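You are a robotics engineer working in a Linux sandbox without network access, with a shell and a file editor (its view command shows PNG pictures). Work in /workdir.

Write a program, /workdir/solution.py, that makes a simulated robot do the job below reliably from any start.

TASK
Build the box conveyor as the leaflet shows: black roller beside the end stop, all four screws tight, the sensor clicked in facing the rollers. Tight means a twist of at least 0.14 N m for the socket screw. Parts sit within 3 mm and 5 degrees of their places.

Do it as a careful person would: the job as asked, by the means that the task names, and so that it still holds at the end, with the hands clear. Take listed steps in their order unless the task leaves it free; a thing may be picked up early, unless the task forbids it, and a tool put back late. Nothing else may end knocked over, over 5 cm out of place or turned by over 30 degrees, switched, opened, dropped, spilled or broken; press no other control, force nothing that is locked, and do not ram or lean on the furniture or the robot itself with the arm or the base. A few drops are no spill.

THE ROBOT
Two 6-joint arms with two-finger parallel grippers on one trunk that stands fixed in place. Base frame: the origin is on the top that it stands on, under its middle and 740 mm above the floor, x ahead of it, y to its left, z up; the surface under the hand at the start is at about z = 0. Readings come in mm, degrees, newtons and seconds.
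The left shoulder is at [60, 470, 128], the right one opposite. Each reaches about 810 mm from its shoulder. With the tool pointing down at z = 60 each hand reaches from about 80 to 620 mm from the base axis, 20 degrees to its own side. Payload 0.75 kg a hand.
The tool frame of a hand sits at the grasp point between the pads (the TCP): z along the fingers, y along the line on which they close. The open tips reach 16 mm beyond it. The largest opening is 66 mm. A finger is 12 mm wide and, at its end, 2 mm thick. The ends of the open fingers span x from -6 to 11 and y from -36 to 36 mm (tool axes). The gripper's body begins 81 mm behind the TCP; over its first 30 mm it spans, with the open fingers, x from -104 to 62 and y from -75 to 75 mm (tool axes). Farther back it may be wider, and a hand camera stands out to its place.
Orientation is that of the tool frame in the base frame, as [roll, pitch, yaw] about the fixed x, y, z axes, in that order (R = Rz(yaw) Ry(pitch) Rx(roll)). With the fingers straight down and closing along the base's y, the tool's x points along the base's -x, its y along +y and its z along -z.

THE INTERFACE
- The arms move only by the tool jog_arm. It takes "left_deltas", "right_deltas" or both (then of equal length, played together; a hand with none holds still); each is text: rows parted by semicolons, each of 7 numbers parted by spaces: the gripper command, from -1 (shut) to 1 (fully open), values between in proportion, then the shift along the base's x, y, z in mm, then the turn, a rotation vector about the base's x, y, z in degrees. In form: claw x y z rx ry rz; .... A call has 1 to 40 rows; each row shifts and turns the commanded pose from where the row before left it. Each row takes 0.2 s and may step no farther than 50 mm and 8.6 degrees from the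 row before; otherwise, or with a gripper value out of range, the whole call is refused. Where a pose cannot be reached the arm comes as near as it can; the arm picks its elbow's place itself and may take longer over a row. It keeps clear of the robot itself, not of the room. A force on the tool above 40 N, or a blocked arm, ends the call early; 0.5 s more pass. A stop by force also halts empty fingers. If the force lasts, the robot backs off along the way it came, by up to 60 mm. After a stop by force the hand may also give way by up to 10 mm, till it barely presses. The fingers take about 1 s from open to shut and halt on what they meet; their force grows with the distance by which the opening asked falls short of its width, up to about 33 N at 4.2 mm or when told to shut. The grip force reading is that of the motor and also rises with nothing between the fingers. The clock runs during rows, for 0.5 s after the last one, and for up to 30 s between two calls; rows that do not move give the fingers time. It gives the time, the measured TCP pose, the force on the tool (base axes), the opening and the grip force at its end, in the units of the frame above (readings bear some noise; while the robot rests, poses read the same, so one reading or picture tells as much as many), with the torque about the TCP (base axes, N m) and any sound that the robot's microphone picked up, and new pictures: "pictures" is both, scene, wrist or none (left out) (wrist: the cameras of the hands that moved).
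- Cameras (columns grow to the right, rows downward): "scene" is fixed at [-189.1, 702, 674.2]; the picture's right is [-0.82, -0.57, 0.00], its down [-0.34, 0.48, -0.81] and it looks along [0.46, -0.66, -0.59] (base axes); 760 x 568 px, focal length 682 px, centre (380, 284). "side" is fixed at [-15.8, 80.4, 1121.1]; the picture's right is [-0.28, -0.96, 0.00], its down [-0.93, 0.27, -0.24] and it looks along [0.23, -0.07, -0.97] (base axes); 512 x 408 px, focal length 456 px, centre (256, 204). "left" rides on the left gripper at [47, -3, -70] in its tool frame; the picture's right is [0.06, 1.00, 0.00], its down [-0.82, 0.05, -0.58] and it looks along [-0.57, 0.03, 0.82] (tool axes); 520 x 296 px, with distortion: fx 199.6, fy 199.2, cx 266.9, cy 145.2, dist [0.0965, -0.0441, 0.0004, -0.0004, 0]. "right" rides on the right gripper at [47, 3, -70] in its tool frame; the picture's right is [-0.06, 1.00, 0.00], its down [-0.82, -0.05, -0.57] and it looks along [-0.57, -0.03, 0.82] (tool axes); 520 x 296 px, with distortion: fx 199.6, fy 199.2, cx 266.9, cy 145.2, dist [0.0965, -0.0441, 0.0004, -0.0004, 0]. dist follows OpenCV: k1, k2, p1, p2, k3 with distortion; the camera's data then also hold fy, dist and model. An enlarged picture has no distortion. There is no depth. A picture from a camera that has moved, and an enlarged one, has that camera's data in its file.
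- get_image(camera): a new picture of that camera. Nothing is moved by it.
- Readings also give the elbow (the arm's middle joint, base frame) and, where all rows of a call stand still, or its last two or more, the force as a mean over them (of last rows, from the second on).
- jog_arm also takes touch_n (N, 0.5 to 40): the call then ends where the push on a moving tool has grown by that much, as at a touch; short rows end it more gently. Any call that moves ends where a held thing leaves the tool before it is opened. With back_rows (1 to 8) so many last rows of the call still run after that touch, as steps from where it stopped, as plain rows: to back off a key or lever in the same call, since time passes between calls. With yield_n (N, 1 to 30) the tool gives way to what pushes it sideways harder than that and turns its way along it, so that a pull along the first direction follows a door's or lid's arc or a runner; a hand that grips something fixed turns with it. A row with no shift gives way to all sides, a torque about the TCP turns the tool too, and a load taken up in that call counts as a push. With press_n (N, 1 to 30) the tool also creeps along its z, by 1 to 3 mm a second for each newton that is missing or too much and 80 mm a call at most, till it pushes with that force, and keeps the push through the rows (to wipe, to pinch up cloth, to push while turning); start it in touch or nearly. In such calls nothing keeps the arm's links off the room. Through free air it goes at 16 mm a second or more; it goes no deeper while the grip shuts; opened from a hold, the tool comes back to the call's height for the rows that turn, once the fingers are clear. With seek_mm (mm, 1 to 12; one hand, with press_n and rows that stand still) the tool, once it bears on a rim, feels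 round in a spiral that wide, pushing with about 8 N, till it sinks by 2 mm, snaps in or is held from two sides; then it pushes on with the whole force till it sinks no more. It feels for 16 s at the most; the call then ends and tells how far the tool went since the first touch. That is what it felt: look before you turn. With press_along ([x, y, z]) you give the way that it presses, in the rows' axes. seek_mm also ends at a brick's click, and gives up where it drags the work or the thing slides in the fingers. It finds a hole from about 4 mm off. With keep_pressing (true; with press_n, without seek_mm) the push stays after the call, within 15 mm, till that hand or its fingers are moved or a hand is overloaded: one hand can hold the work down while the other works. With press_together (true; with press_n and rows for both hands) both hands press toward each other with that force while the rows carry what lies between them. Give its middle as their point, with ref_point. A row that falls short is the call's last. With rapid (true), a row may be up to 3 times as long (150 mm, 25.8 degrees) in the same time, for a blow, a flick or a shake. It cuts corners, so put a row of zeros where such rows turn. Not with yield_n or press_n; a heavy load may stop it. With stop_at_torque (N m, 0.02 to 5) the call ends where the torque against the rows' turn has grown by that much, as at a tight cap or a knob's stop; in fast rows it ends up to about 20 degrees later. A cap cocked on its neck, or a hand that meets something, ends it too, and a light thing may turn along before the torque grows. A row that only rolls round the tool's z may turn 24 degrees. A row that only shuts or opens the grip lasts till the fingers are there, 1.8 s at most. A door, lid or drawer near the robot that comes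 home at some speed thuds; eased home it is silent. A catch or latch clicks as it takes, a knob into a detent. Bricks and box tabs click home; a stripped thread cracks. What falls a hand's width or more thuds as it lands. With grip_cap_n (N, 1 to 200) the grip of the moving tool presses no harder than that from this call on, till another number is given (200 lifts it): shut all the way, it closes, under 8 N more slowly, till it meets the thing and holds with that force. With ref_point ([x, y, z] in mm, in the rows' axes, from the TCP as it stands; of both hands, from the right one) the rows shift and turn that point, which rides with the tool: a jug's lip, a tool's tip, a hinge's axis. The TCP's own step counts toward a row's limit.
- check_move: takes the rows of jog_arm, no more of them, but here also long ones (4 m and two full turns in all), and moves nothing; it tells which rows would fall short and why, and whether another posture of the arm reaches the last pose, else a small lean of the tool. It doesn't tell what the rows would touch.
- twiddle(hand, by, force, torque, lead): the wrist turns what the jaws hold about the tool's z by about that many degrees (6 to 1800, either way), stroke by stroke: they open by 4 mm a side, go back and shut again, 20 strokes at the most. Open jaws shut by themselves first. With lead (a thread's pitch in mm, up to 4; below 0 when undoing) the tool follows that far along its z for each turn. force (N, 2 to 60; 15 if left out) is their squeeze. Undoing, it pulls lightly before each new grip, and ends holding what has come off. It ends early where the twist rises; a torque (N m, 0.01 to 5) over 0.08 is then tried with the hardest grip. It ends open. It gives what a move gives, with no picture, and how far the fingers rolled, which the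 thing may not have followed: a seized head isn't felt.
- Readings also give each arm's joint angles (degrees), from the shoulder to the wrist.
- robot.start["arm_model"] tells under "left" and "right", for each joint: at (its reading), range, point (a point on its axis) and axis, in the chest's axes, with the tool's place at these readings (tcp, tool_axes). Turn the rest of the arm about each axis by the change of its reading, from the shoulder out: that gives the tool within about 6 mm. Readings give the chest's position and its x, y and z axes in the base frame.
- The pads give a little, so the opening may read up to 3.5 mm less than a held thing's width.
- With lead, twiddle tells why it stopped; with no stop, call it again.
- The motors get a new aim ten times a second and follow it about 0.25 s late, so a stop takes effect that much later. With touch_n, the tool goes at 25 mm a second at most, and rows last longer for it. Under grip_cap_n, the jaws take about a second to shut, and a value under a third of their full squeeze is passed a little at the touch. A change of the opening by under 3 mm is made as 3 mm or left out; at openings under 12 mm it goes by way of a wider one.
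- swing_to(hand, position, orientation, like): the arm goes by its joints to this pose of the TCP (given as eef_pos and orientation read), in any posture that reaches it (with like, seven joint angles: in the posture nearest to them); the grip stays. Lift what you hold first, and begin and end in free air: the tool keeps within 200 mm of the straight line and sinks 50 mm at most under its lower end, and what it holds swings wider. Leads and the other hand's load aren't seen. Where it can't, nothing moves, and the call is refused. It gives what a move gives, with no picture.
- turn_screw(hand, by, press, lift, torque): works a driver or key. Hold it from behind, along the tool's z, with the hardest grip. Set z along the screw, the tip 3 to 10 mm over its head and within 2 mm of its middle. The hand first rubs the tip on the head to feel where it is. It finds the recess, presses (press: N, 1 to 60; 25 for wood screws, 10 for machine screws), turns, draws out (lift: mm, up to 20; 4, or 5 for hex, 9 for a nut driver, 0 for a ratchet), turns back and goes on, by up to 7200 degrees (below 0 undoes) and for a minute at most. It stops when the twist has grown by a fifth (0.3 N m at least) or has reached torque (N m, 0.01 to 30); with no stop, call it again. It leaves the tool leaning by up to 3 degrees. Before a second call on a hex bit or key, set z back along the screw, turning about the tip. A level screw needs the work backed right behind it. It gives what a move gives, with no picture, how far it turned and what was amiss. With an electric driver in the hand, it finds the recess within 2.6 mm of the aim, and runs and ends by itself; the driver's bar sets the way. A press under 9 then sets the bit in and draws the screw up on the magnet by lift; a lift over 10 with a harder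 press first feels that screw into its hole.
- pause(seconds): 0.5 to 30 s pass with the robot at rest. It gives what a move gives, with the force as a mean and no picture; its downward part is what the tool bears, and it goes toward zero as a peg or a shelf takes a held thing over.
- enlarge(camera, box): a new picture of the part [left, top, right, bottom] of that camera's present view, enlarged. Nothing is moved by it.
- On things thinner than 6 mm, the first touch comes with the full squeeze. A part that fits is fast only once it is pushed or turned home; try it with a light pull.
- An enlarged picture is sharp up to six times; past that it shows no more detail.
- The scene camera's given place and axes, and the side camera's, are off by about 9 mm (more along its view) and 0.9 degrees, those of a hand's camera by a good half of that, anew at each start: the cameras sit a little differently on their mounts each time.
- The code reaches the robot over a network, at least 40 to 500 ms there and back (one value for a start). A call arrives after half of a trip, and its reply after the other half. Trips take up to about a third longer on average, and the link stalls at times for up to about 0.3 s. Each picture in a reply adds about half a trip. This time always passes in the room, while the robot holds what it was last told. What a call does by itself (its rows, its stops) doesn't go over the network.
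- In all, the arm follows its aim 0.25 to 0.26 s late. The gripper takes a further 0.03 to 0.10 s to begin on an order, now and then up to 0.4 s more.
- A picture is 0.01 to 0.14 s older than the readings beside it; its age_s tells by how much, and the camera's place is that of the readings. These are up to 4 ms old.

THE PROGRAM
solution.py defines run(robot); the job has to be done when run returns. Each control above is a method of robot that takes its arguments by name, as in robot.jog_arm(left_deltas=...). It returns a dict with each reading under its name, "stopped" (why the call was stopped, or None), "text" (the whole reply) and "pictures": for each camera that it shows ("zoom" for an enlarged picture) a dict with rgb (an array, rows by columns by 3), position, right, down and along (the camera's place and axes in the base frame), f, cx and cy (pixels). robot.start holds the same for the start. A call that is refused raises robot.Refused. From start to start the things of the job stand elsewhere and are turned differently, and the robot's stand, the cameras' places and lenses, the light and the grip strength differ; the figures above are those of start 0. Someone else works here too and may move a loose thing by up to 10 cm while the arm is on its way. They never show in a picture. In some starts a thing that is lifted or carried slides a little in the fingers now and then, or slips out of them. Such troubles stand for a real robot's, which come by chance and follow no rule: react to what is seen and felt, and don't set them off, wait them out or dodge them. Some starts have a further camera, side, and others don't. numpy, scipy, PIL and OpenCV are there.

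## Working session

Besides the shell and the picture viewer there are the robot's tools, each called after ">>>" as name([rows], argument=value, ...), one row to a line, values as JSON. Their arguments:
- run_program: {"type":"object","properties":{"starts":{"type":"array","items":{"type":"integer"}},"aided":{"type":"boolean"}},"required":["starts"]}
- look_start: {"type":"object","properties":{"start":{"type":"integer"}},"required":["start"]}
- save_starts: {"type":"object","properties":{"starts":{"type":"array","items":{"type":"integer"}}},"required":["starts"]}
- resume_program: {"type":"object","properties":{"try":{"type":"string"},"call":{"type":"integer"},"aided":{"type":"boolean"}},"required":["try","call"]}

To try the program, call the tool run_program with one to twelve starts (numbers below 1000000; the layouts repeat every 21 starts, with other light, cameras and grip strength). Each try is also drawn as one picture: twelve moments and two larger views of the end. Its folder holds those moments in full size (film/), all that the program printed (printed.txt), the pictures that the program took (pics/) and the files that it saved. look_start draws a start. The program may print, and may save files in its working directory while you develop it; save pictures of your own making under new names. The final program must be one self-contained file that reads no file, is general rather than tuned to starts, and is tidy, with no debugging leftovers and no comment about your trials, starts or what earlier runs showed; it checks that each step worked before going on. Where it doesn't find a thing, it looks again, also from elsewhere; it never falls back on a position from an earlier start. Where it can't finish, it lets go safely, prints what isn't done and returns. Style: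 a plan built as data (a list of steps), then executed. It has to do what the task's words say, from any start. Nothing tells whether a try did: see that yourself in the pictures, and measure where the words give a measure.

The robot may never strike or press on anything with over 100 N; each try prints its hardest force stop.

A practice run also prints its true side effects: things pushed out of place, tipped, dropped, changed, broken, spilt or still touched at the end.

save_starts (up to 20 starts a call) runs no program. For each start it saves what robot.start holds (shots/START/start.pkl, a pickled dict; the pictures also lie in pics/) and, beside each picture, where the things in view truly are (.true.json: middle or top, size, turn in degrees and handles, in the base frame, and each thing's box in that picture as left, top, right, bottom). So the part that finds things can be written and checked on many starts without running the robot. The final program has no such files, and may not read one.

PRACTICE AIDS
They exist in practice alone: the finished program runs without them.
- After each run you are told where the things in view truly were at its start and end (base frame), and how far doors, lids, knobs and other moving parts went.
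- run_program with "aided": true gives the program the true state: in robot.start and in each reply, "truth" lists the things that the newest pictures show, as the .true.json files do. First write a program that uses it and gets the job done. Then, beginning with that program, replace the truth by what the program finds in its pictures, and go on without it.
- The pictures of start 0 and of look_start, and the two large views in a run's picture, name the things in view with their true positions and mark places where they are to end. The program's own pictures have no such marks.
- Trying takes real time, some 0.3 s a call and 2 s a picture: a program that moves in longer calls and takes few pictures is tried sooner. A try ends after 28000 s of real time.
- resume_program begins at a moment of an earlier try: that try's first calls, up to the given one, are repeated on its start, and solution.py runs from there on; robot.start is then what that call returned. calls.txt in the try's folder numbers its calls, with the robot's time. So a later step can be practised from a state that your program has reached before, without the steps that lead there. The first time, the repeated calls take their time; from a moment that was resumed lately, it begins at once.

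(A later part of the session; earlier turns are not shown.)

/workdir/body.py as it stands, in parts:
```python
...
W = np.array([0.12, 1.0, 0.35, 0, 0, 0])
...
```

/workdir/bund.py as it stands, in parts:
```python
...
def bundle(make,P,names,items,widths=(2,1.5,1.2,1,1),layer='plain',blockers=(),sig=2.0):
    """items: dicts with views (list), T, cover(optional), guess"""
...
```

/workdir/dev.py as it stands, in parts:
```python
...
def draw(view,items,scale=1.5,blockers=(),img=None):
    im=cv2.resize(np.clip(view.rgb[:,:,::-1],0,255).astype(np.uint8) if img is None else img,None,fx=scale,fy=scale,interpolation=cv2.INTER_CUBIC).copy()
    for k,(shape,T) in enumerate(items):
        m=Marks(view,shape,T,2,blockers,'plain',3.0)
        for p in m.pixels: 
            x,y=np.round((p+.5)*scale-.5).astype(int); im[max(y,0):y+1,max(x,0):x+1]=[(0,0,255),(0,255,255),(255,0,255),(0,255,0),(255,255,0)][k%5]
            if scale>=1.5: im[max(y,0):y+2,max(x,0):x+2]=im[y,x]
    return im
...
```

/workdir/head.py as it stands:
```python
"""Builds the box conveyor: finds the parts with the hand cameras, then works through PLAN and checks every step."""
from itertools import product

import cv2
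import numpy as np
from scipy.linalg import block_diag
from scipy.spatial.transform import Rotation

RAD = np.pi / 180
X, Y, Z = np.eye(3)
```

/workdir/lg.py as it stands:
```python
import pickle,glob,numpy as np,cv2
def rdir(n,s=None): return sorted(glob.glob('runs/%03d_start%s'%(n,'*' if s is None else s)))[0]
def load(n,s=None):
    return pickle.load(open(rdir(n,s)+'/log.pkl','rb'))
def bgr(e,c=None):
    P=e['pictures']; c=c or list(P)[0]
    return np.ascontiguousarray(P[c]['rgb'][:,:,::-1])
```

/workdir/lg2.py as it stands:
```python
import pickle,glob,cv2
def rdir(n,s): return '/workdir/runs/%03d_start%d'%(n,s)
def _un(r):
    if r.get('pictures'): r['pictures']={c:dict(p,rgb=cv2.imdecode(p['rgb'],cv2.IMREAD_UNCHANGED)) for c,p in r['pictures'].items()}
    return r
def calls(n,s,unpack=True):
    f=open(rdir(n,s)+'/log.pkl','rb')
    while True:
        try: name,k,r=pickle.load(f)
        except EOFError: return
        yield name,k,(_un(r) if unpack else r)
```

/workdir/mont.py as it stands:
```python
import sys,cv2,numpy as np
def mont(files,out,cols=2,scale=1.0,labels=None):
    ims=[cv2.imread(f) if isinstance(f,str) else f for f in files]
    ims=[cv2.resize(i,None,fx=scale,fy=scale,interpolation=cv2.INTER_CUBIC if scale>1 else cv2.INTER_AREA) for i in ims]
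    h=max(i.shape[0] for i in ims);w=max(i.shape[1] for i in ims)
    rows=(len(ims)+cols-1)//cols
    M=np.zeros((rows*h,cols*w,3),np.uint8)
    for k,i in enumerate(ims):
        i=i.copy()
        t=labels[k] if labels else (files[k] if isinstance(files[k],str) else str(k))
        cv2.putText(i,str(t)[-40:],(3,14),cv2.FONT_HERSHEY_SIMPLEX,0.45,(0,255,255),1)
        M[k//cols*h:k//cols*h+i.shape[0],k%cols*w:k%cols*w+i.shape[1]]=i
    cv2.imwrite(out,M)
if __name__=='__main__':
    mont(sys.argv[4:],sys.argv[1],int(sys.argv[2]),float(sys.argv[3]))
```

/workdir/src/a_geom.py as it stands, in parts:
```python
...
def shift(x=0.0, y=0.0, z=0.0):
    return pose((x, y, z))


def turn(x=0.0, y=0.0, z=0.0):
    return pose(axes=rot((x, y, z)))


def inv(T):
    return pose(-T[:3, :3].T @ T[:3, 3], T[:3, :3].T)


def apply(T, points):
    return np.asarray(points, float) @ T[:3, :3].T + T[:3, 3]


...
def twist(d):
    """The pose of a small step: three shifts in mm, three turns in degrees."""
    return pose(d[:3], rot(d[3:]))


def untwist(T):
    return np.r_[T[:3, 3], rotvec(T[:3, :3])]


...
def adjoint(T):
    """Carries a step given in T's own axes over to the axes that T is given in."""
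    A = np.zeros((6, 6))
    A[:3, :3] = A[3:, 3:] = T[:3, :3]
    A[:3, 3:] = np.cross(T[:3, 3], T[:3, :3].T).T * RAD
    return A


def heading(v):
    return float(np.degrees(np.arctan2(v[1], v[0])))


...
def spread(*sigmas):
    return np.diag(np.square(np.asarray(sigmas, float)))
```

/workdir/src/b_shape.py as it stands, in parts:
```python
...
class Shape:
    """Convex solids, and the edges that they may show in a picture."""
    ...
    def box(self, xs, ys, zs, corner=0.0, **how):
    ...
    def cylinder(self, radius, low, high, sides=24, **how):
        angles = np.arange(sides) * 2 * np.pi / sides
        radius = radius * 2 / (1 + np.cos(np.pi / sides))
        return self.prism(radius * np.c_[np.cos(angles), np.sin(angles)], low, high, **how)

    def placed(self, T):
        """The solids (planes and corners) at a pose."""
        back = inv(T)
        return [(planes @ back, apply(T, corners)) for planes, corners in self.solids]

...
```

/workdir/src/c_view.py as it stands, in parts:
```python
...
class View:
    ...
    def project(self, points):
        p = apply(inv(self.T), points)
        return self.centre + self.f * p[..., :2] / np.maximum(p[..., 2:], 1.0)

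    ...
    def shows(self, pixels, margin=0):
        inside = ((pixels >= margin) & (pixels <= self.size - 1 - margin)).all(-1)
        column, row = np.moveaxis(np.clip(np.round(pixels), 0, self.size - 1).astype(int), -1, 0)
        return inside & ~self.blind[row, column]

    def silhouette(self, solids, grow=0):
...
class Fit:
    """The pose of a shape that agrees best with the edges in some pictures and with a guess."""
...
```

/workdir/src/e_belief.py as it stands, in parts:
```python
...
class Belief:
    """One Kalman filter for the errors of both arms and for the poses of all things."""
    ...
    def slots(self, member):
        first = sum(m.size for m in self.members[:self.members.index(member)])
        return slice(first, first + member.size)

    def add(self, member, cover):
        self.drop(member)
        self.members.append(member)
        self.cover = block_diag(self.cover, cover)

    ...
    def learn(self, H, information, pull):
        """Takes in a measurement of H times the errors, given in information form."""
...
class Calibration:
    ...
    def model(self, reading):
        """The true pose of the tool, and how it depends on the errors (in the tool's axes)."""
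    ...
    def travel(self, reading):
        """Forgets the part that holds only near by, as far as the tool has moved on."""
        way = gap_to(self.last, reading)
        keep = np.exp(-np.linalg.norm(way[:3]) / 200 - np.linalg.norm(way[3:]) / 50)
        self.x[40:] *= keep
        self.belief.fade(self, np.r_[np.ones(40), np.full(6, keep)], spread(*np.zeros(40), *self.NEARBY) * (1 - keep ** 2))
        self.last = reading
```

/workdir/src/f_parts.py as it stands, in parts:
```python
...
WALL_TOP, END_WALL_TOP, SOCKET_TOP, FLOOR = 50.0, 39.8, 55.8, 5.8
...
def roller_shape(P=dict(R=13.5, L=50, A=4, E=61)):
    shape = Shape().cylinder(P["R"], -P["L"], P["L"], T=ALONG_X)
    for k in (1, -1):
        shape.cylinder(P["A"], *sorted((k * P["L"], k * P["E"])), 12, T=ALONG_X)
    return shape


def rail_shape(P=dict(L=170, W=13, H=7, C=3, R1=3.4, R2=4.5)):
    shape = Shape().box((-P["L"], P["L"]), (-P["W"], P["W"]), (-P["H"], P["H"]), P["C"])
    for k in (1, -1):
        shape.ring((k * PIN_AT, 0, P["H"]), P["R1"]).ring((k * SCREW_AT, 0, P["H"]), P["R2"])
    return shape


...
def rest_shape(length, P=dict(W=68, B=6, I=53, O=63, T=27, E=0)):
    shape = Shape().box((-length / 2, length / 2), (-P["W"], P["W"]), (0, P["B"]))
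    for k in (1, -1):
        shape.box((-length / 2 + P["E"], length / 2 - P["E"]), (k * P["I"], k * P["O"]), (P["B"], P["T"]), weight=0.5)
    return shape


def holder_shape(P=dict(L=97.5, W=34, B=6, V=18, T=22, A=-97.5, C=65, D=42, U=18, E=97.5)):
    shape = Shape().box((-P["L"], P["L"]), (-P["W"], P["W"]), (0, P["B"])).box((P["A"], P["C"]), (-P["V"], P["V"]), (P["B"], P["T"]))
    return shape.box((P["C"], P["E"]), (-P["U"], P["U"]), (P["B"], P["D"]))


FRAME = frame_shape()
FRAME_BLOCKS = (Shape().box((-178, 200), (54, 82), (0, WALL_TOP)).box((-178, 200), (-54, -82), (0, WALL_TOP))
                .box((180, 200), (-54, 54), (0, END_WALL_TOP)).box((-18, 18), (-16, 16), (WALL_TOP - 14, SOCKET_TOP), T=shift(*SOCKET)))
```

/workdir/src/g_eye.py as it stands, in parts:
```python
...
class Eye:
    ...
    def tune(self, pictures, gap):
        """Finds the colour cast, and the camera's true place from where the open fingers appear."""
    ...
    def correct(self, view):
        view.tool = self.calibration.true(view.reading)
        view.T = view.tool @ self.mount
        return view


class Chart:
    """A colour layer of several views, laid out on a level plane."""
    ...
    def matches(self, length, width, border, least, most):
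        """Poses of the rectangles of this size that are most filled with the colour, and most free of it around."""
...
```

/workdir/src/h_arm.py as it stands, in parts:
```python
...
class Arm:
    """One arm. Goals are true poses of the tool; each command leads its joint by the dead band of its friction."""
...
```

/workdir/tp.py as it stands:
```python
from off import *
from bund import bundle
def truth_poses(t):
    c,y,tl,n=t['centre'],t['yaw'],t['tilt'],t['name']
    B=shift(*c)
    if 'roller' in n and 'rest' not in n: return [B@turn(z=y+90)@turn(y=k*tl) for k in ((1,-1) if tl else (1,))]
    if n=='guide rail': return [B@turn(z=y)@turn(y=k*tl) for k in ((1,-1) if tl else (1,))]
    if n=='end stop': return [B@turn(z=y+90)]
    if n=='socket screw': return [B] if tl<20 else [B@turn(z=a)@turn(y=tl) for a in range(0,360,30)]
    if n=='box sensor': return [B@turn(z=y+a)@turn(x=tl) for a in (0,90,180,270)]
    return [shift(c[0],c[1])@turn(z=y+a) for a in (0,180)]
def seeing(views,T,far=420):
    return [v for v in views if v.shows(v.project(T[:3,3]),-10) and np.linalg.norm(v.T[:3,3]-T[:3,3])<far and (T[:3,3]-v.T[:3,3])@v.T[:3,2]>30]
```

>>> run_program(starts=[0,5])

```text
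start 0: the program ran to its end; ended at 244 s after 192 calls; force stops 0; side effects: none; picture: runs/013_start0/film.png
truly, at the start (base frame, mm): steel roller middle [296.0, 390.0, 14.0], turned 140.0 degrees; steel roller middle [126.0, 277.0, 22.0], turned -57.0 degrees; steel roller middle [152.0, 236.0, 22.0], turned -57.0 degrees; steel roller middle [178.0, 196.0, 22.0], turned -57.0 degrees; steel roller middle [430.0, 322.0, 18.0], turned -44.0 degrees; steel roller middle [426.0, 233.0, 22.0], turned -91.0 degrees; brake roller middle [426.0, 185.0, 22.0], turned -91.0 degrees; guide rail middle [253.0, -51.0, 13.0], turned -86.0 degrees; guide rail middle [423.0, -235.0, 17.0], turned 97.0 degrees; end stop middle [352.0, -367.0, 16.0], turned -165.0 degrees; socket screw middle [107.0, -245.0, 5.0], turned -143.0 degrees; socket screw middle [242.0, -274.0, 5.0], turned -145.0 degrees; socket screw middle [258.0, -453.0, 18.0], turned -94.0 degrees; socket screw middle [255.0, -491.0, 18.0], turned -94.0 degrees; box sensor middle [395.0, -466.0, 11.0], turned -73.0 degrees; rail rest middle [414.0, -91.0, 6.0], turned -93.0 degrees
truly, at the end (base frame, mm): steel roller middle [296.0, 390.0, 14.0], turned 140.0 degrees; steel roller middle [126.0, 277.0, 22.0], turned -57.0 degrees; steel roller middle [152.0, 236.0, 22.0], turned -57.0 degrees; steel roller middle [178.0, 196.0, 22.0], turned -57.0 degrees; steel roller middle [430.0, 322.0, 18.0], turned -44.0 degrees; steel roller middle [426.0, 233.0, 22.0], turned -91.0 degrees; brake roller middle [426.0, 185.0, 22.0], turned -91.0 degrees; guide rail middle [253.0, -51.0, 13.0], turned -86.0 degrees; guide rail middle [423.0, -235.0, 17.0], turned 97.0 degrees; end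 stop middle [352.0, -367.0, 16.0], turned -165.0 degrees; socket screw middle [107.0, -245.0, 5.0], turned -143.0 degrees; socket screw middle [242.0, -274.0, 5.0], turned -145.0 degrees; socket screw middle [258.0, -453.0, 18.0], turned -94.0 degrees; socket screw middle [255.0, -491.0, 18.0], turned -94.0 degrees; box sensor middle [395.0, -466.0, 11.0], turned -73.0 degrees; roller rest middle [426.0, 233.0, 14.0], turned -91.0 degrees
0 [0.47 0.3  0.54 0.78 1.01 1.35]
1 [0.86 1.45 1.04 0.45 1.25 0.79]
2 [0.93 0.9  0.9  0.8  1.32 0.95]

start 5: the program ran to its end; ended at 240 s after 192 calls; force stops 0; side effects: none; picture: runs/013_start5/film.png
truly, at the start (base frame, mm): steel roller middle [367.0, 495.0, 14.0], turned 81.0 degrees; steel roller middle [253.0, 324.0, 22.0], turned -93.0 degrees; steel roller middle [250.0, 277.0, 22.0], turned -93.0 degrees; steel roller middle [248.0, 229.0, 22.0], turned -93.0 degrees; steel roller middle [430.0, 294.0, 22.0], turned -102.0 degrees; steel roller middle [420.0, 247.0, 22.0], turned -102.0 degrees; brake roller middle [410.0, 200.0, 22.0], turned -102.0 degrees; guide rail middle [458.0, -49.0, 19.0], turned -88.0 degrees; guide rail middle [518.0, -46.0, 19.0], turned -88.0 degrees; end stop middle [294.0, -313.0, 16.0], turned -87.0 degrees; socket screw middle [168.0, -176.0, 18.0], turned -86.0 degrees; socket screw middle [171.0, -213.0, 18.0], turned -86.0 degrees; socket screw middle [282.0, -408.0, 5.0], turned 151.0 degrees; socket screw middle [276.0, -505.0, 5.0], turned 2.0 degrees; box sensor middle [382.0, -375.0, 11.0], turned 96.0 degrees; roller rest middle [420.0, 247.0, 14.0], turned -102.0 degrees
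truly, at the end (base frame, mm): steel roller middle [367.0, 495.0, 14.0], turned 81.0 degrees; steel roller middle [253.0, 324.0, 22.0], turned -93.0 degrees; steel roller middle [250.0, 277.0, 22.0], turned -93.0 degrees; steel roller middle [248.0, 229.0, 22.0], turned -93.0 degrees; steel roller middle [430.0, 294.0, 22.0], turned -102.0 degrees; steel roller middle [420.0, 247.0, 22.0], turned -102.0 degrees; brake roller middle [410.0, 200.0, 22.0], turned -102.0 degrees; guide rail middle [458.0, -49.0, 19.0], turned -88.0 degrees; guide rail middle [518.0, -46.0, 19.0], turned -88.0 degrees; end stop middle [294.0, -313.0, 16.0], turned -87.0 degrees; socket screw middle [168.0, -176.0, 18.0], turned -86.0 degrees; socket screw middle [171.0, -213.0, 18.0], turned -86.0 degrees; socket screw middle [282.0, -408.0, 5.0], turned 151.0 degrees; socket screw middle [276.0, -505.0, 5.0], turned 2.0 degrees; box sensor middle [382.0, -375.0, 11.0], turned 96.0 degrees; roller rest middle [420.0, 247.0, 14.0], turned -102.0 degrees
0 [0.82 0.93 0.82 0.58 1.4  0.82]
1 [0.62 0.93 0.69 0.29 1.36 0.67]
2 [0.75 0.74 0.79 0.72 1.31 0.61]
```

```bash
cd /workdir && cut -d' ' -f3- runs/013_start0/notes.txt
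```

```text
0  -0.3 -0.1 |   0.3 -0.1 |   0.5  0.1 |   0.9 -0.8 |   0.9 -1.0 |   1.2 -2.2 | [-0.   -0.13  0.05 -0.13] [12.9  -0.09 -0.04 -0.18]
1  -0.0 -1.0 |  -1.5  1.8 |  -0.6  0.8 |   0.1  0.2 |   0.5 -0.7 |   0.4 -0.9 | [-0.4  -0.25  0.09 -0.09] [ 7.5  -0.81 -0.13  0.01]
2   0.3 -0.8 |   0.8 -0.4 |   0.7 -0.2 |   0.2  0.5 |   0.2  0.3 |  -0.0  0.1 | [ 0.7   0.07 -0.17  0.44] [ 8.7   0.35 -0.06  0.74]
0  -0.3  0.6 |   0.2 -0.0 |   0.2 -0.2 |  -0.0 -0.5 |   1.0 -0.8 |   0.8 -0.9 | [ 0.4   0.06 -0.08 -0.14] [10.6  -0.07 -0.05 -0.1 ]
1   0.2  0.1 |  -0.6 -0.8 |  -0.9 -0.6 |  -0.3  0.3 |   0.2 -0.3 |  -0.2  0.2 | [ 1.2  -0.06  0.08 -0.04] [11.8   0.19 -0.11 -0.19]
2   1.0 -0.6 |   1.1 -0.4 |   1.0 -0.1 |   0.6 -0.0 |  -0.7  1.3 |  -1.4  0.6 | [ 0.3   0.   -0.    0.16] [ 9.3  -0.06  0.08  0.56]
0   0.8 -0.3 |   0.1 -0.1 |   0.2 -0.3 |   0.0 -0.1 |  -0.5 -0.2 |   0.4 -1.3 | [-0.6   0.19  0.11 -0.12] [ 9.1   0.68  0.33 -0.34]
1   0.4  0.1 |   0.7  0.1 |   0.7  0.2 |  -0.3 -0.0 |  -0.2 -0.6 |  -0.7  0.3 | [ 0.1   0.11 -0.08 -0.21] [10.2   0.13 -0.35 -0.03]
2   0.7 -0.6 |   1.3 -0.4 |   1.3 -0.4 |   1.2 -0.1 |  -0.9  0.8 |  -1.3  1.2 | [ 3.3  -0.19 -0.2  -0.05] [ 9.7   0.11 -0.08  0.09]
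0  -0.1  0.4 |   0.1  0.2 |   0.5 -0.4 |   0.1 -0.2 |   0.4 -0.9 |  -0.5  0.2 | [-0.8   0.02 -0.22 -0.09] [ 9.9   0.02 -0.22 -0.19]
1   1.1 -0.8 |  -1.3  0.5 |  -1.2  0.5 |   0.0 -0.4 |   1.4 -1.5 |  -0.4  0.2 | [-0.5   0.16  0.09 -0.02] [ 7.5  -0.08 -0.04 -0.19]
2  -1.3  0.7 |  -0.3 -0.3 |   0.0 -1.0 |   0.0 -1.0 |  -0.8 -0.1 |  -0.5 -0.1 | [-0.7   0.05 -0.09 -0.04] [ 7.3   0.03  0.13 -0.28]
0  -0.1 -0.4 |  -0.1  0.0 |   0.1  0.6 |  -0.1  0.4 |  -0.4 -0.2 |  -0.5 -0.1 | [ 1.4  -0.02 -0.22 -0.49] [12.1  -0.02 -0.22 -0.69]
1   0.3  0.7 |  -0.4 -1.2 |  -0.5 -1.5 |   0.2  0.0 |   0.4 -1.0 |  -0.1  0.6 | [ 0.6   0.03 -0.09  0.11] [11.5   0.03 -0.09  0.41]
2   0.1 -0.8 |   0.0 -0.3 |   0.0 -0.3 |  -0.3 -0.1 |  -0.9  1.2 |   0.0 -0.3 | [ 0.4  -0.13  0.06  0.01] [ 9.8  -0.19 -0.07  0.01]
0  -0.1 -0.2 |   0.0 -0.4 |   0.3 -0.6 |   0.3  0.5 |   0.5  0.2 |  -1.1 -0.7 | [-0.1   0.04 -0.09  0.05] [ 9.3  -0.15 -0.17  0.15]
1  -0.1 -1.2 |  -1.9  1.7 |  -1.1  0.5 |   0.6  0.4 |   1.8 -1.1 |   1.4 -0.2 | [-0.3   0.04 -0.09  0.15] [ 8.7  -0.61 -0.36  0.16]
2   0.1 -1.0 |   0.8 -1.0 |   0.7 -0.8 |   0.5 -0.3 |  -0.7  2.5 |   0.1  0.8 | [ 1.2  -0.28 -0.12 -0.05] [12.   -0.46 -0.19 -0.05]
0  -0.1 -0.1 |  -0.5  0.1 |   0.2 -0.6 |   1.4 -0.6 |   1.2 -0.1 |   1.2 -0.1 | [-0.7   0.07 -0.26 -0.  ] [11.4   0.15 -0.31 -0.  ]
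1  -0.5 -0.6 |  -0.5 -0.3 |   0.4  0.5 |   0.5  0.4 |   0.5  0.3 |  -0.8  0.0 | [ 0.9  -0.03  0.13  0.27] [8.8  0.02 0.21 0.23]
2  -0.3 -0.2 |   0.2 -0.6 |   0.2 -0.6 |   1.0  0.2 |   0.4  0.8 |   0.6  0.4 | [ 0.4  -0.23 -0.17 -0.16] [ 7.9  -0.13 -0.02  0.15]
0  -0.2 -0.1 |   0.2 -0.3 |   0.4 -0.1 |   0.2  0.2 |   1.0 -0.6 |   1.0 -0.3 | [-0.1   0.15  0.13 -0.17] [ 8.1   0.21  0.07 -0.41]
1  -0.1 -0.1 |  -0.0 -0.2 |  -0.0  0.1 |  -0.0  0.2 |  -0.3  0.6 |   0.1 -0.2 | [-0.1  -0.17  0.34  0.2 ] [ 6.6  -0.3   0.34  0.44]
2  -0.0 -0.2 |   0.1  0.1 |   0.5 -0.3 |   0.5 -0.3 |  -0.0  0.1 |   0.5 -0.4 | [0.8  0.04 0.4  0.16] [6.7  0.39 0.47 0.18]
```

```bash
cd /workdir && cat > sv.py <<'E'
from dev import *
from lg2 import calls
class Fake:
    def __init__(s,start): s.start=start
def survey_views(n,st):
    C=list(calls(n,st)); B=Belief(); arms=[Arm(Fake(C[0][2]),s,B) for s in('left','right')]; V=[]; truth={}
    for _,_,r in C:
        for t in r.get('truth',[]) or []:
            t=t[2] if isinstance(t,tuple) else t
            if 'centre' in t: truth[(t['name'],tuple(t['centre']))]=t
    for a in arms:
        P=[r['pictures']['zoom'] for nm,k,r in C if nm=='enlarge' and k['camera']==a.side]
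        a.share=a.eye.tune(P[:5],66); V+=[a.eye.view(p,66) for p in P if p['f']<300]
    return B,arms,V,list(truth.values())
E
cat > src/i_world.py <<'E'
# ---------------------------------------------------------------- the things on the table


class Thing:
    size = 6

    def __init__(self, kind, T):
        self.kind, self.T, self.seated = kind, T, False

    def adjust(self, step):
        self.T = self.T @ twist(step)

    def solids(self):
        return self.kind.bulk.placed(self.T)


class World:
    """Where the frame and the things are; every sighting also improves the calibration of the arm."""

    def __init__(self, belief):
        self.belief, self.things, self.frame, self.room = belief, [], None, []

    def solids(self, but=()):
        return [s for thing in self.things if thing not in but for s in thing.solids()]

    def observe(self, views, thing, start=None, blockers=None):
        """Fits a thing in views that were taken at one pose; a good fit is taken in."""
        view, kind = views[0], thing.kind
        calibration = view.eye.calibration
        calibration.travel(view.reading)
        for each in views:
            each.eye.correct(each)
        H = np.zeros((6, len(self.belief.cover)))
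        H[:, self.belief.slots(thing)] = np.eye(6)
        H[:, self.belief.slots(calibration)] = -adjoint(inv(thing.T) @ view.tool) @ calibration.model(view.reading)[1]
        cover = 2 * H @ self.belief.cover @ H.T
        blockers = self.solids([thing]) if blockers is None else blockers
        fit = refine(kind, views, thing.T, cover, blockers, start)
        if fit.good:
            self.belief.learn(H, fit.information, (fit.information + np.linalg.inv(cover)) @ untwist(inv(thing.T) @ fit.T))
        return fit


def refine(kind, views, guess, cover, blockers, start=None):
    """Fits a kind of thing, first roughly by its colour and then by all its edges."""
    distance = np.linalg.norm(guess[:3, 3] - views[0].T[:3, 3])
    blur = (np.sqrt(np.trace(cover[:3, :3])) + np.sqrt(np.trace(cover[3:, 3:])) * RAD * kind.length / 3) * views[0].f / distance
    if start is None and blur > 2:
        start = Fit(kind.shape, views[:1], guess, cover, blockers, kind.layer, [w for w in (12, 7, 4, 2.5) if w < 1.5 * blur]).T
    fit = Fit(kind.shape, views, guess, cover, blockers, "plain", (2.5, 1.5, 1.0), start)
    fit.good = fit.share > 0.5 and fit.support > kind.least
    return fit
E
cat > t.py <<'E'
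from sv import *
from types import SimpleNamespace as NS
FK=NS(shape=FRAME,bulk=FRAME_BLOCKS,layer='plain',length=380,least=40)
def sight_frame(views):
    T=Chart(views,'grey',WALL_TOP,(60,560,-450,450),4).matches(378,164,20,-1,1)[0]
    rng=np.random.default_rng(0); sg=np.array([18,10,10,2.5,2.5,2])
    starts=[T@turn(z=180*k)@shift(-11,0,-WALL_TOP)@twist(rng.normal(size=6)*sg*(k>1)) for k in range(24)]
    return max((Fit(FRAME,views,G,spread(*1.5*sg),widths=(12,7,4,2.5)) for G in starts),key=lambda f:f.support-.6*f.count)
def setup(st,n=11):
    B,arms,V,truth=survey_views(n,st); W=World(B); out=[]
    for a in arms:
        vs=[v for v in V if v.eye is a.eye]
        f=sight_frame([vs[0],vs[2],vs[4]])
        if W.frame is None:
            W.frame=Thing(FK,shift(*f.T[:2,3])@turn(z=heading(f.T[:3,0]))); B.add(W.frame,spread(40,40,.2,.05,.05,10)); W.things.append(W.frame)
        for k in (2,4,3,0,1,5,7,8,9,6):
            g=W.observe([vs[k]],W.frame,start=Fit(FRAME,[vs[2]],f.T,spread(9,9,9,2,2,2),widths=(7,4,2.5)).T if k==2 else None); out.append('%.2f/%d'%(g.share,g.support))
        out.append('| %.2f %.2f |'%(a.share,f.share))
    for v in V: v.eye.correct(v)
    print(st,untwist(W.frame.T)[[0,1,5]],*out)
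    return W,arms,V,truth
if __name__=='__main__':
  for st in (0,3,4,5,9,10,12,13):
    t=time.time(); W,arms,V,truth=setup(st)
  print(time.time()-t)
E
python3 t.py
```

```text
0 [251.56 -61.61 -89.44] 0.85/242 0.86/247 0.85/298 0.84/232 0.00/0 0.83/37 0.83/92 0.84/194 0.00/0 0.00/0 | 0.86 0.88 | 0.83/275 0.87/415 0.84/298 0.86/313 0.83/186 0.85/229 0.84/169 0.84/255 0.00/0 0.00/0 | 0.83 0.89 |
3 [297.54 -19.34 -90.41] 0.86/335 0.84/199 0.84/300 0.84/227 0.86/44 0.85/105 0.83/37 0.84/229 0.87/16 0.00/0 | 0.86 0.88 | 0.83/342 0.82/318 0.83/348 0.84/248 0.85/114 0.82/163 0.86/43 0.84/251 0.80/9 0.00/0 | 0.86 0.87 |
4 [305.45 -14.33 -89.96] 0.85/376 0.84/269 0.84/312 0.84/232 0.86/59 0.85/120 0.83/31 0.83/229 0.85/14 0.00/0 | 0.85 0.88 | 0.86/376 0.84/305 0.84/288 0.85/278 0.86/157 0.84/177 0.86/95 0.85/253 0.86/58 0.00/0 | 0.86 0.87 |
5 [300.5  -17.22 -90.07] 0.83/349 0.81/240 0.82/293 0.82/246 0.86/67 0.83/117 0.78/74 0.81/211 0.83/45 0.00/0 | 0.83 0.87 | 0.84/342 0.82/327 0.83/348 0.85/264 0.85/127 0.84/180 0.85/76 0.83/266 0.81/16 0.00/0 | 0.85 0.88 |
9 [309.17 -15.48 -90.24] 0.85/300 0.85/259 0.85/319 0.83/246 0.84/70 0.83/116 0.81/29 0.85/235 0.86/8 0.00/0 | 0.83 0.88 | 0.85/361 0.85/352 0.85/303 0.85/283 0.85/158 0.85/172 0.86/93 0.86/257 0.85/37 0.00/0 | 0.87 0.90 |
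10 [301.5   34.29 -90.1 ] 0.86/345 0.84/292 0.86/321 0.86/257 0.86/138 0.86/170 0.84/99 0.84/236 0.85/74 0.00/0 | 0.83 0.89 | 0.86/349 0.85/256 0.83/300 0.85/252 0.86/100 0.83/139 0.85/82 0.83/222 0.82/26 0.00/0 | 0.86 0.88 |
12 [302.9  -16.35 -89.62] 0.86/323 0.83/242 0.84/320 0.83/246 0.86/64 0.85/99 0.80/55 0.83/225 0.86/8 0.00/0 | 0.85 0.82 | 0.85/358 0.84/350 0.84/312 0.85/276 0.85/137 0.85/171 0.85/55 0.85/273 0.83/11 0.00/0 | 0.87 0.89 |
13 [297.76  39.86 -89.15] 0.84/322 0.84/272 0.83/339 0.83/257 0.84/99 0.84/138 0.77/58 0.82/252 0.83/34 0.00/0 | 0.84 0.82 | 0.86/338 0.84/264 0.84/318 0.86/248 0.86/96 0.84/140 0.87/60 0.85/233 0.85/11 0.00/0 | 0.86 0.90 |
7.062213897705078
```

```bash
cd /workdir && cp t.py su.py && cat > t.py <<'E'
from su import *
from tp import truth_poses,seeing
def crop(v,T,items,r=110,out=380):
    c=v.project(T[:3,3]); d=np.linalg.norm(v.T[:3,3]-T[:3,3]); w=r*v.f/d; s=out/(2*w)
    im=draw(v,items,s); x,y=(c*s).astype(int); im=cv2.copyMakeBorder(im,out,out,out,out,0)
    return im[y+out//2:y+out//2+out,x+out//2:x+out//2+out]
if __name__=='__main__':
  ims=[]
  for st in (10,12,0):
    W,arms,V,truth=setup(st); print([(t['name'],t['size']) for t in truth if t['name'][-4:] in('rest','lder','iver')])
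    for t in truth:
        if t['name'] in('roller rest','screw holder','rail rest') and len(ims)<12 and (st!=10 or t['name']!='roller rest'):
            T=truth_poses(t)[0]; vs=sorted(seeing(V,T),key=lambda v:-v.silhouette(Shape().box((-80,80),(-30,30),(0,20)).placed(T))[~v.blind].sum())
            S=holder_shape() if 'holder' in t['name'] else rest_shape(t['size'][0])
            ims+=[crop(v,T,[(S,T)]) for v in vs[:2 if st!=12 else 1]]
  mont(ims[:12],'v/a.png',4)
E
python3 t.py | cut -c1-250 | grep -v '|'
```

```text
[('roller rest', [140.0, 136.0, 27.0]), ('hex driver', [29.0, 29.0, 122.0]), ('roller rest', [188.0, 136.0, 27.0])]
[('roller rest', [188.0, 136.0, 27.0]), ('hex driver', [29.0, 29.0, 122.0])]
[('rail rest', [216.0, 92.0, 12.0]), ('hex driver', [29.0, 29.0, 122.0]), ('roller rest', [140.0, 136.0, 27.0])]
```

View /workdir/v/a.png

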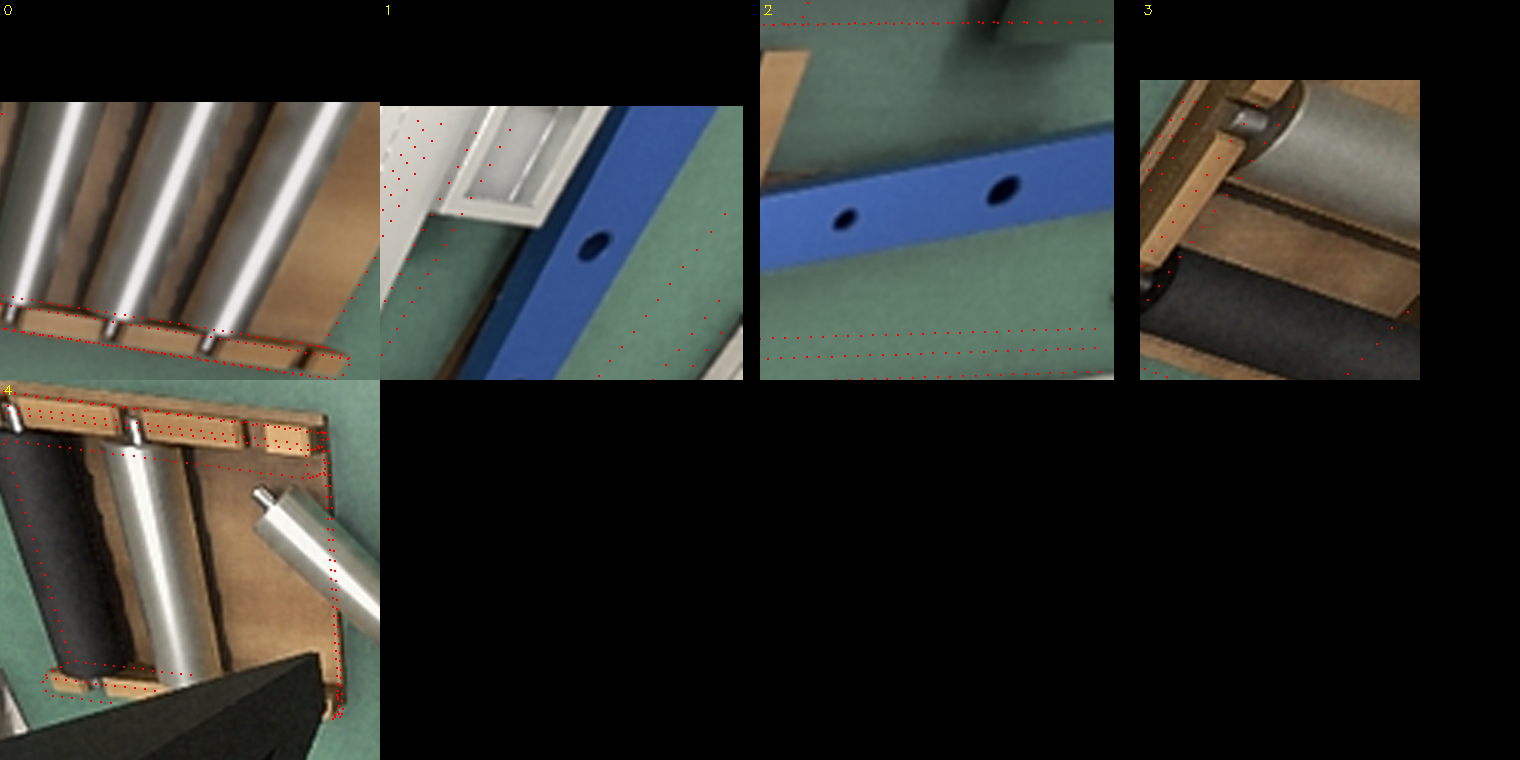

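```bash
cd /workdir && cat > t.py <<'E'
from su import *
from tp import truth_poses,seeing
def ortho(v,T,z,w,h,s=2):
    y,x=np.mgrid[h:-h:-1/s,-w:w:1/s]; p=v.project(apply(T,np.stack([x,y,0*x+z],-1))).astype(np.float32)
    im=np.clip(cv2.remap(v.rgb,p[...,0],p[...,1],cv2.INTER_CUBIC)[:,:,::-1]*1.15,0,255).astype(np.uint8).copy()
    for a in range(-w//20*20,w,20):
        for b in range(-h//20*20,h,20): cv2.circle(im,(int((a+w)*s),int((h-b)*s)),2 if a==0 or b==0 else 1,(0,0,255),-1)
    return im
ims=[]
for st in (12,13,0):
    W,arms,V,truth=setup(st)
    for t in truth:
        if t['name']=='hex driver' and st: T=truth_poses(t)[0]@shift(-77)
        elif t['name']=='rail rest': T=truth_poses(t)[0]
        else: continue
        P=apply(T,np.random.default_rng(0).uniform((-100,-35,0),(100,35,20),(200,3)))
        vs=sorted(V,key=lambda v:-v.shows(v.project(P)).mean()/np.linalg.norm(v.T[:3,3]-T[:3,3])**.5)[:3]
        ims+=[ortho(v,T,z,130,60) for v,z in zip(vs,(22,6,22) if st else (12,12,6))]
        print([apply(inv(T),v.T[:3,3]) for v in vs])
mont(ims,'v/a.png',3)
E
python3 t.py | cut -c1-250 | grep -v '|'
```

```text
[array([-209.07,   53.62,  285.73]), array([-235.45,   52.38,  284.09]), array([-499.86,  106.82,  277.03])]
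[array([ 66.37,  85.51, 297.  ]), array([-222.28,  -34.77,  293.84]), array([-198.12,  -27.84,  298.21])]
[array([  43.67, -125.72,  294.34]), array([  44.69, -211.52,  292.76]), array([ 73.45, -67.97, 298.32])]
```

View /workdir/v/a.png

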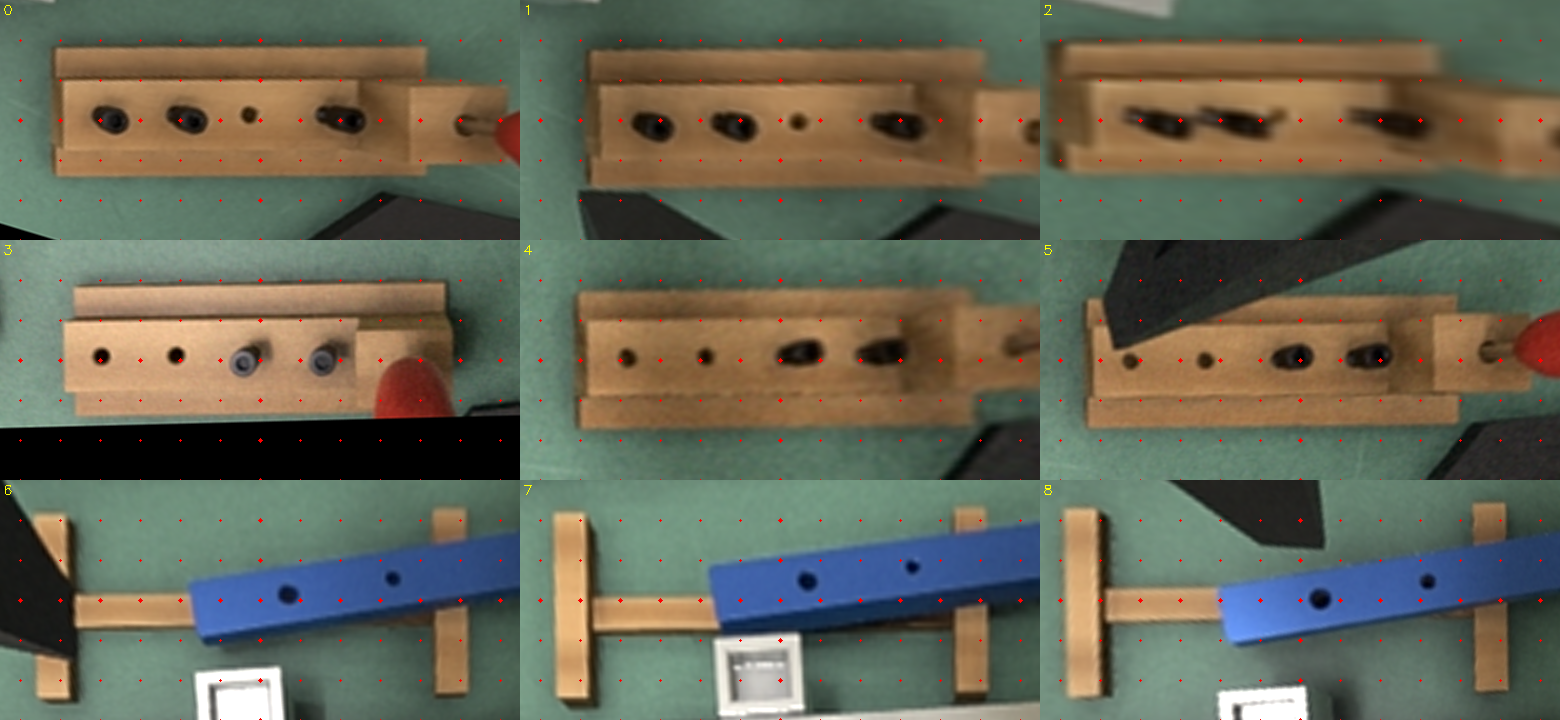

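```bash
cd /workdir && cat > t.py <<'E'
from su import *
def leaflet_shape(P=dict(W=215,H=300,A=22,D=150)):
    s=Shape().box((-P['W'],P['W']),(0,2),(0,P['H']),T=turn(x=-P['A']))
    return s.box((-P['W'],P['W']),(0,P['D']),(0,1),weight=.5)
ims=[]
for st in (13,3):
    W,arms,V,truth=setup(st)
    T=W.frame.T@shift(0,260)
    ims+=[draw(V[k],[(leaflet_shape(),T)],1) for k in (0,1,2,10,11,12)]
mont(ims,'v/a.png',3)
E
python3 t.py | cut -c1-250 | grep -v '|'
```

```text
(no output)
```

View /workdir/v/a.png

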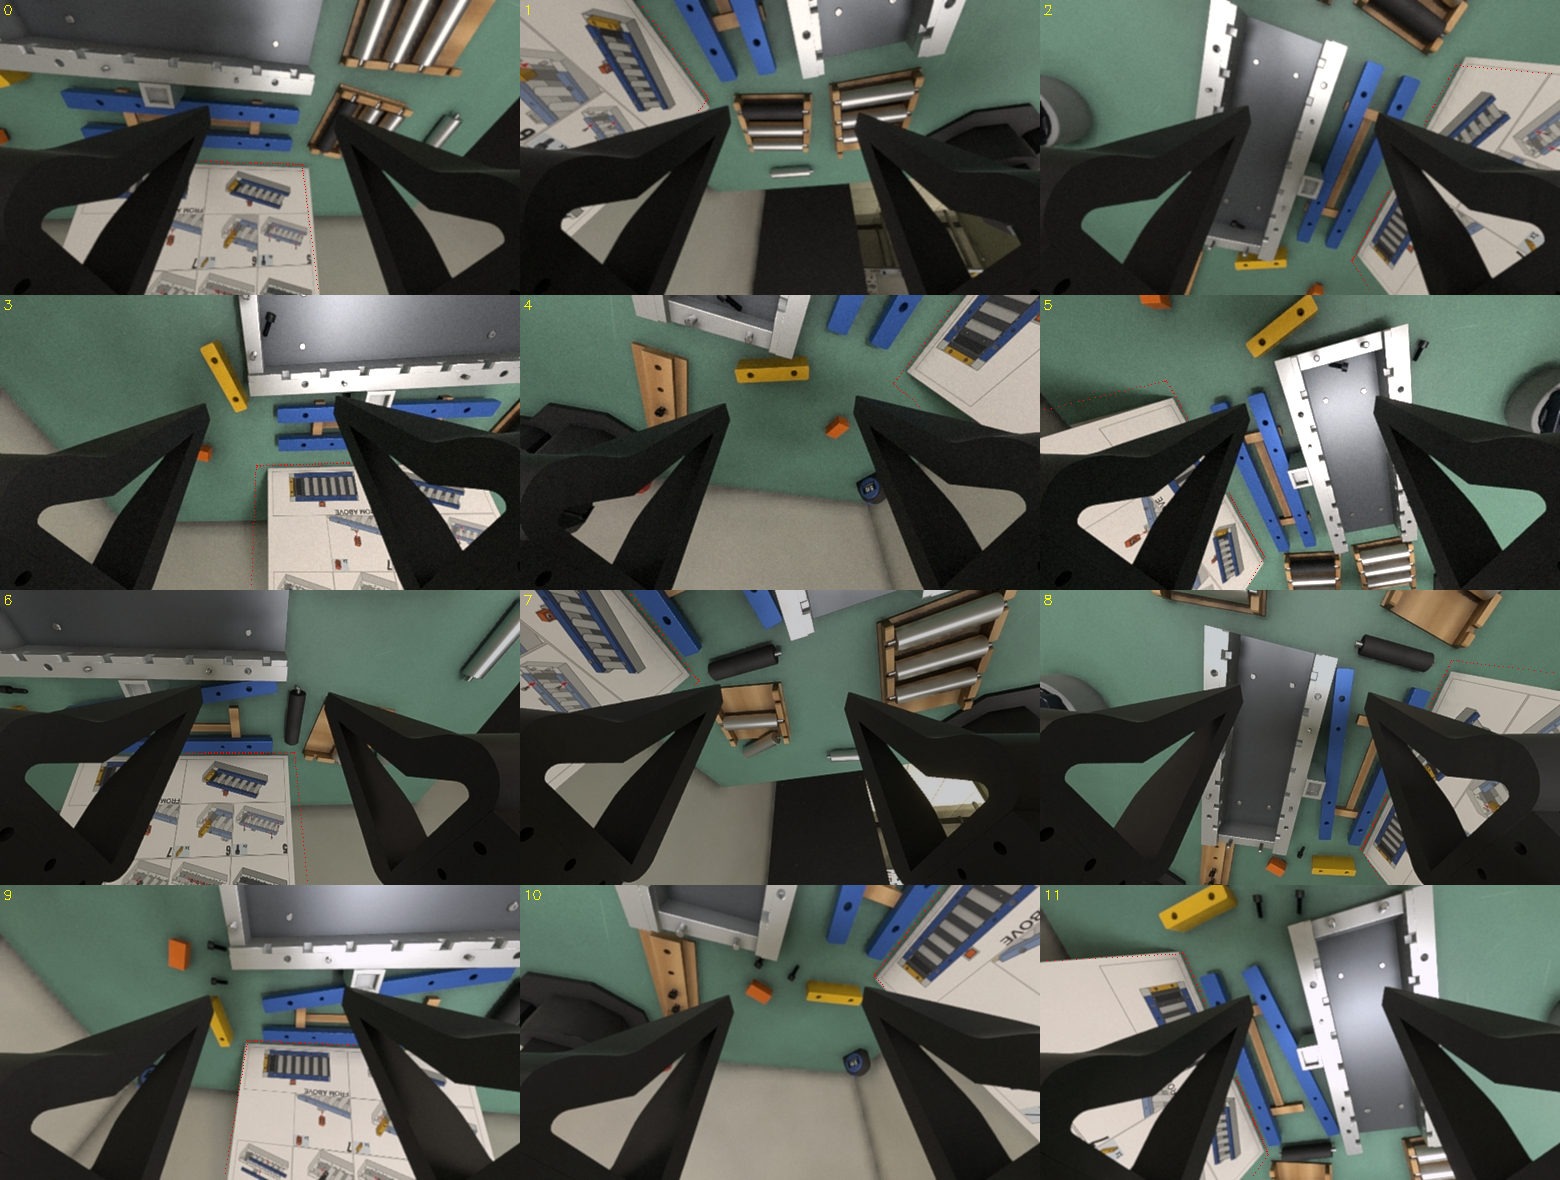

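```bash
cd /workdir && cat > t.py <<'E'
from su import *
from tp import truth_poses,seeing
from bund import bundle
def leaflet_shape(P=dict(W=205,H=300,A=22)):
    return Shape().box((-P['W'],P['W']),(0,2),(0,P['H']),T=turn(x=-P['A']))
def holder_shape(P=dict(L=97,W=34,B=6,V=18,T=18,C=52,D=42,U=18,X=77,R=14,Z=62,Y=126)):
    s=Shape().box((-P["L"],P["L"]),(-P["W"],P["W"]),(0,P["B"])).box((-P["L"],P["C"]),(-P["V"],P["V"]),(P["B"],P["T"]),weight=.5)
    return s.box((P["C"],P["L"]),(-P["U"],P["U"]),(P["B"],P["D"]),weight=.5).cylinder(P['R'],P['Z'],P['Y'],12,T=shift(P['X']),creases=False,weight=.5)
def rr_shape(P=dict(L=108,I=92,W=46,T=12,S=8,B=6)):
    s=Shape().box((-P['I'],P['I']),(-P['S'],P['S']),(0,P['B']))
    for k in(1,-1): s.box((k*P['I'],k*P['L']),(-P['W'],P['W']),(0,P['T']))
    return s
D={st:setup(st) for st in (0,3,4,5,9,10,12,13)}
def items(name,shape,cover,pre=np.eye(4),size=None,far=450):
    out=[]
    for st,(W,arms,V,truth) in D.items():
        for t in truth if name!='leaflet' else [0]:
            if name=='leaflet': G=[W.frame.T@shift(0,260)]; w=V
            else:
                if t['name']!=name or (size and t['size'][0]!=size): continue
                G=[g@pre for g in truth_poses(t)]; w=seeing(V,G[0],far)
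            if not w: continue
            bl=FRAME_BLOCKS.placed(W.frame.T)
            if 'rest' in name: bl+=[s for u in truth if u['name'][-6:]=='roller' for s in roller_shape().placed(truth_poses(u)[0])]+[s for u in truth if u['name']=='guide rail' for s in rail_shape().placed(truth_poses(u)[0])]
            fs=[Fit(shape,w,g,cover,bl,widths=(8,4,2.5,1.5) if name=='leaflet' else (3,2,1.5)) for g in G]; i=np.argmax([f.support-.5*f.count for f in fs]); f=fs[i]
            if f.count>30: out.append(dict(views=w,T=f.T,guess=G[i],cover=cover,blockers=bl,t=t,st=st,F=W.frame.T))
    return out
def rep(it):
    d=np.array([np.r_[i['T'][:3,3]-i['guess'][:3,3],untwist(inv(i['guess'])@i['T'])[3:],i['share']] for i in it]); print('   ',len(it),'mean',d.mean(0),'sd',d.std(0),'minshare %.2f'%d[:,6].min()); return d
flat=spread(4,4,.7,.2,.2,3)
def go(name,mk,names,cover,sig=2,**k):
    P=mk.__defaults__[0]; it=items(name,mk(P),cover,**k); print(name,end=' '); bundle(mk,P,names.split(),it,widths=(3,2,2,1.5,1.2,1.2),sig=sig); return rep(it)
print(go('leaflet',leaflet_shape,'W H A',spread(30,20,.5,.2,.2,4),sig=20))
go('hex driver',holder_shape,'L W B V T C D U X R Z Y',flat,pre=shift(-77),sig=4)
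go('rail rest',rr_shape,'L I W T S B',flat)
for n in(140,188):
    def mk(P=dict(W=68,B=6,I=53,O=63,T=27,E=2)): return rest_shape(n,P)
    go('roller rest',mk,'W B I O T E',flat,size=n)
go('steel roller',roller_shape,'R L A E',spread(4,4,3,.01,2,3)); go('brake roller',roller_shape,'R L A E',spread(4,4,3,.01,2,3))
go('guide rail',rail_shape,'L W H R1 R2',spread(4,4,3,2,2,3)); go('end stop',end_stop_shape,'L W H R',spread(4,4,3,2,2,3))
go('box sensor',sensor_shape,'W D H',spread(4,4,3,2,2,3)); go('socket screw',screw_shape,'R A T N E',spread(3,3,2,6,6,.01))
E
python3 t.py | cut -c1-250 | grep -v '|'
```

```text
leaflet share 0.806 W=206.25 H=300.00 A=27.99
    8 mean [  2.63 -14.91   3.03  -0.    -0.13  -0.06   0.81] sd [ 6.75 16.23  1.2   0.24  0.4   1.73  0.07] minshare 0.64
[[ -9.14 -25.75   5.41   0.52  -0.25   3.45   0.8 ]
 [  6.44 -14.07   1.59  -0.31  -0.26  -0.13   0.85]
 [ 11.71 -29.26   3.06  -0.06   0.78   0.93   0.84]
 [  1.86  -8.49   3.27  -0.03  -0.58  -1.79   0.81]
 [  7.13 -14.44   3.21  -0.08   0.02  -0.1    0.86]
 [  4.88  -3.03   1.15  -0.05  -0.53  -2.82   0.64]
 [ -7.16 -40.31   3.49  -0.18  -0.26   0.31   0.8 ]
 [  5.28  16.02   3.1    0.2   -0.    -0.29   0.84]]
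hex driver share 0.847 L=97.92 W=34.21 B=3.95 V=18.01 T=13.73 C=52.68 D=38.71 U=18.31 X=77.67 R=13.83 Z=64.96 Y=120.17
    8 mean [-0.32  0.2   2.24  0.02 -0.09  0.17  0.85] sd [3.6  2.26 0.31 0.24 0.17 0.4  0.01] minshare 0.83
rail rest share 0.865 L=107.89 I=91.62 W=45.97 T=9.80 S=8.82 B=2.27
    3 mean [-1.01  0.14  2.07 -0.03 -0.08  0.19  0.86] sd [3.37 4.24 0.38 0.08 0.16 0.36 0.01] minshare 0.85
roller rest share 0.859 W=67.80 B=3.52 I=53.87 O=64.16 T=24.12 E=0.07
    3 mean [-2.7   0.15  3.19 -0.04  0.03  0.17  0.86] sd [2.13 3.42 1.38 0.13 0.06 0.69 0.01] minshare 0.85
roller rest share 0.850 W=67.51 B=3.61 I=54.16 O=64.56 T=23.27 E=-0.06
    7 mean [-1.25 -0.74  2.42  0.07 -0.03  0.    0.85] sd [5.14 2.43 0.45 0.19 0.12 0.3  0.01] minshare 0.83
steel roller share 0.820 R=13.50 L=51.93 A=1.21 E=61.22
    48 mean [-0.94 -0.45 -1.45 -0.   -0.24  0.19  0.82] sd [5.08 3.16 2.59 0.   0.88 0.71 0.02] minshare 0.78
brake roller share 0.801 R=14.28 L=51.66 A=1.78 E=60.55
    8 mean [-2.05  0.18 -0.9  -0.   -0.31  0.25  0.8 ] sd [4.4  3.56 1.71 0.   0.47 0.77 0.04] minshare 0.73
guide rail share 0.862 L=169.78 W=12.66 H=6.66 R1=2.51 R2=3.85
    16 mean [-0.45  0.26 -0.04  3.14  0.38  0.31  0.86] sd [3.7  3.59 0.98 5.9  1.31 0.58 0.02] minshare 0.83
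end stop share 0.876 L=49.82 W=10.19 H=15.05 R=3.73
    8 mean [-0.38  0.31  0.95 -0.22  0.18 -0.01  0.88] sd [4.11 3.14 0.56 1.09 0.38 0.61 0.01] minshare 0.86
box sensor share 0.857 W=12.43 D=8.39 H=20.06
    8 mean [-0.53  0.59  3.38  2.78  0.01  1.19  0.86] sd [3.46 3.78 1.58 4.43 0.83 3.03 0.01] minshare 0.84
socket screw share 0.816 R=5.93 A=3.29 T=13.17 N=4.73 E=13.34
    29 mean [ 0.84 -1.05 -0.66  0.58 -1.06 -0.01  0.82] sd [ 3.64  2.57  1.13 12.19  2.91  0.05  0.08] minshare 0.56
```

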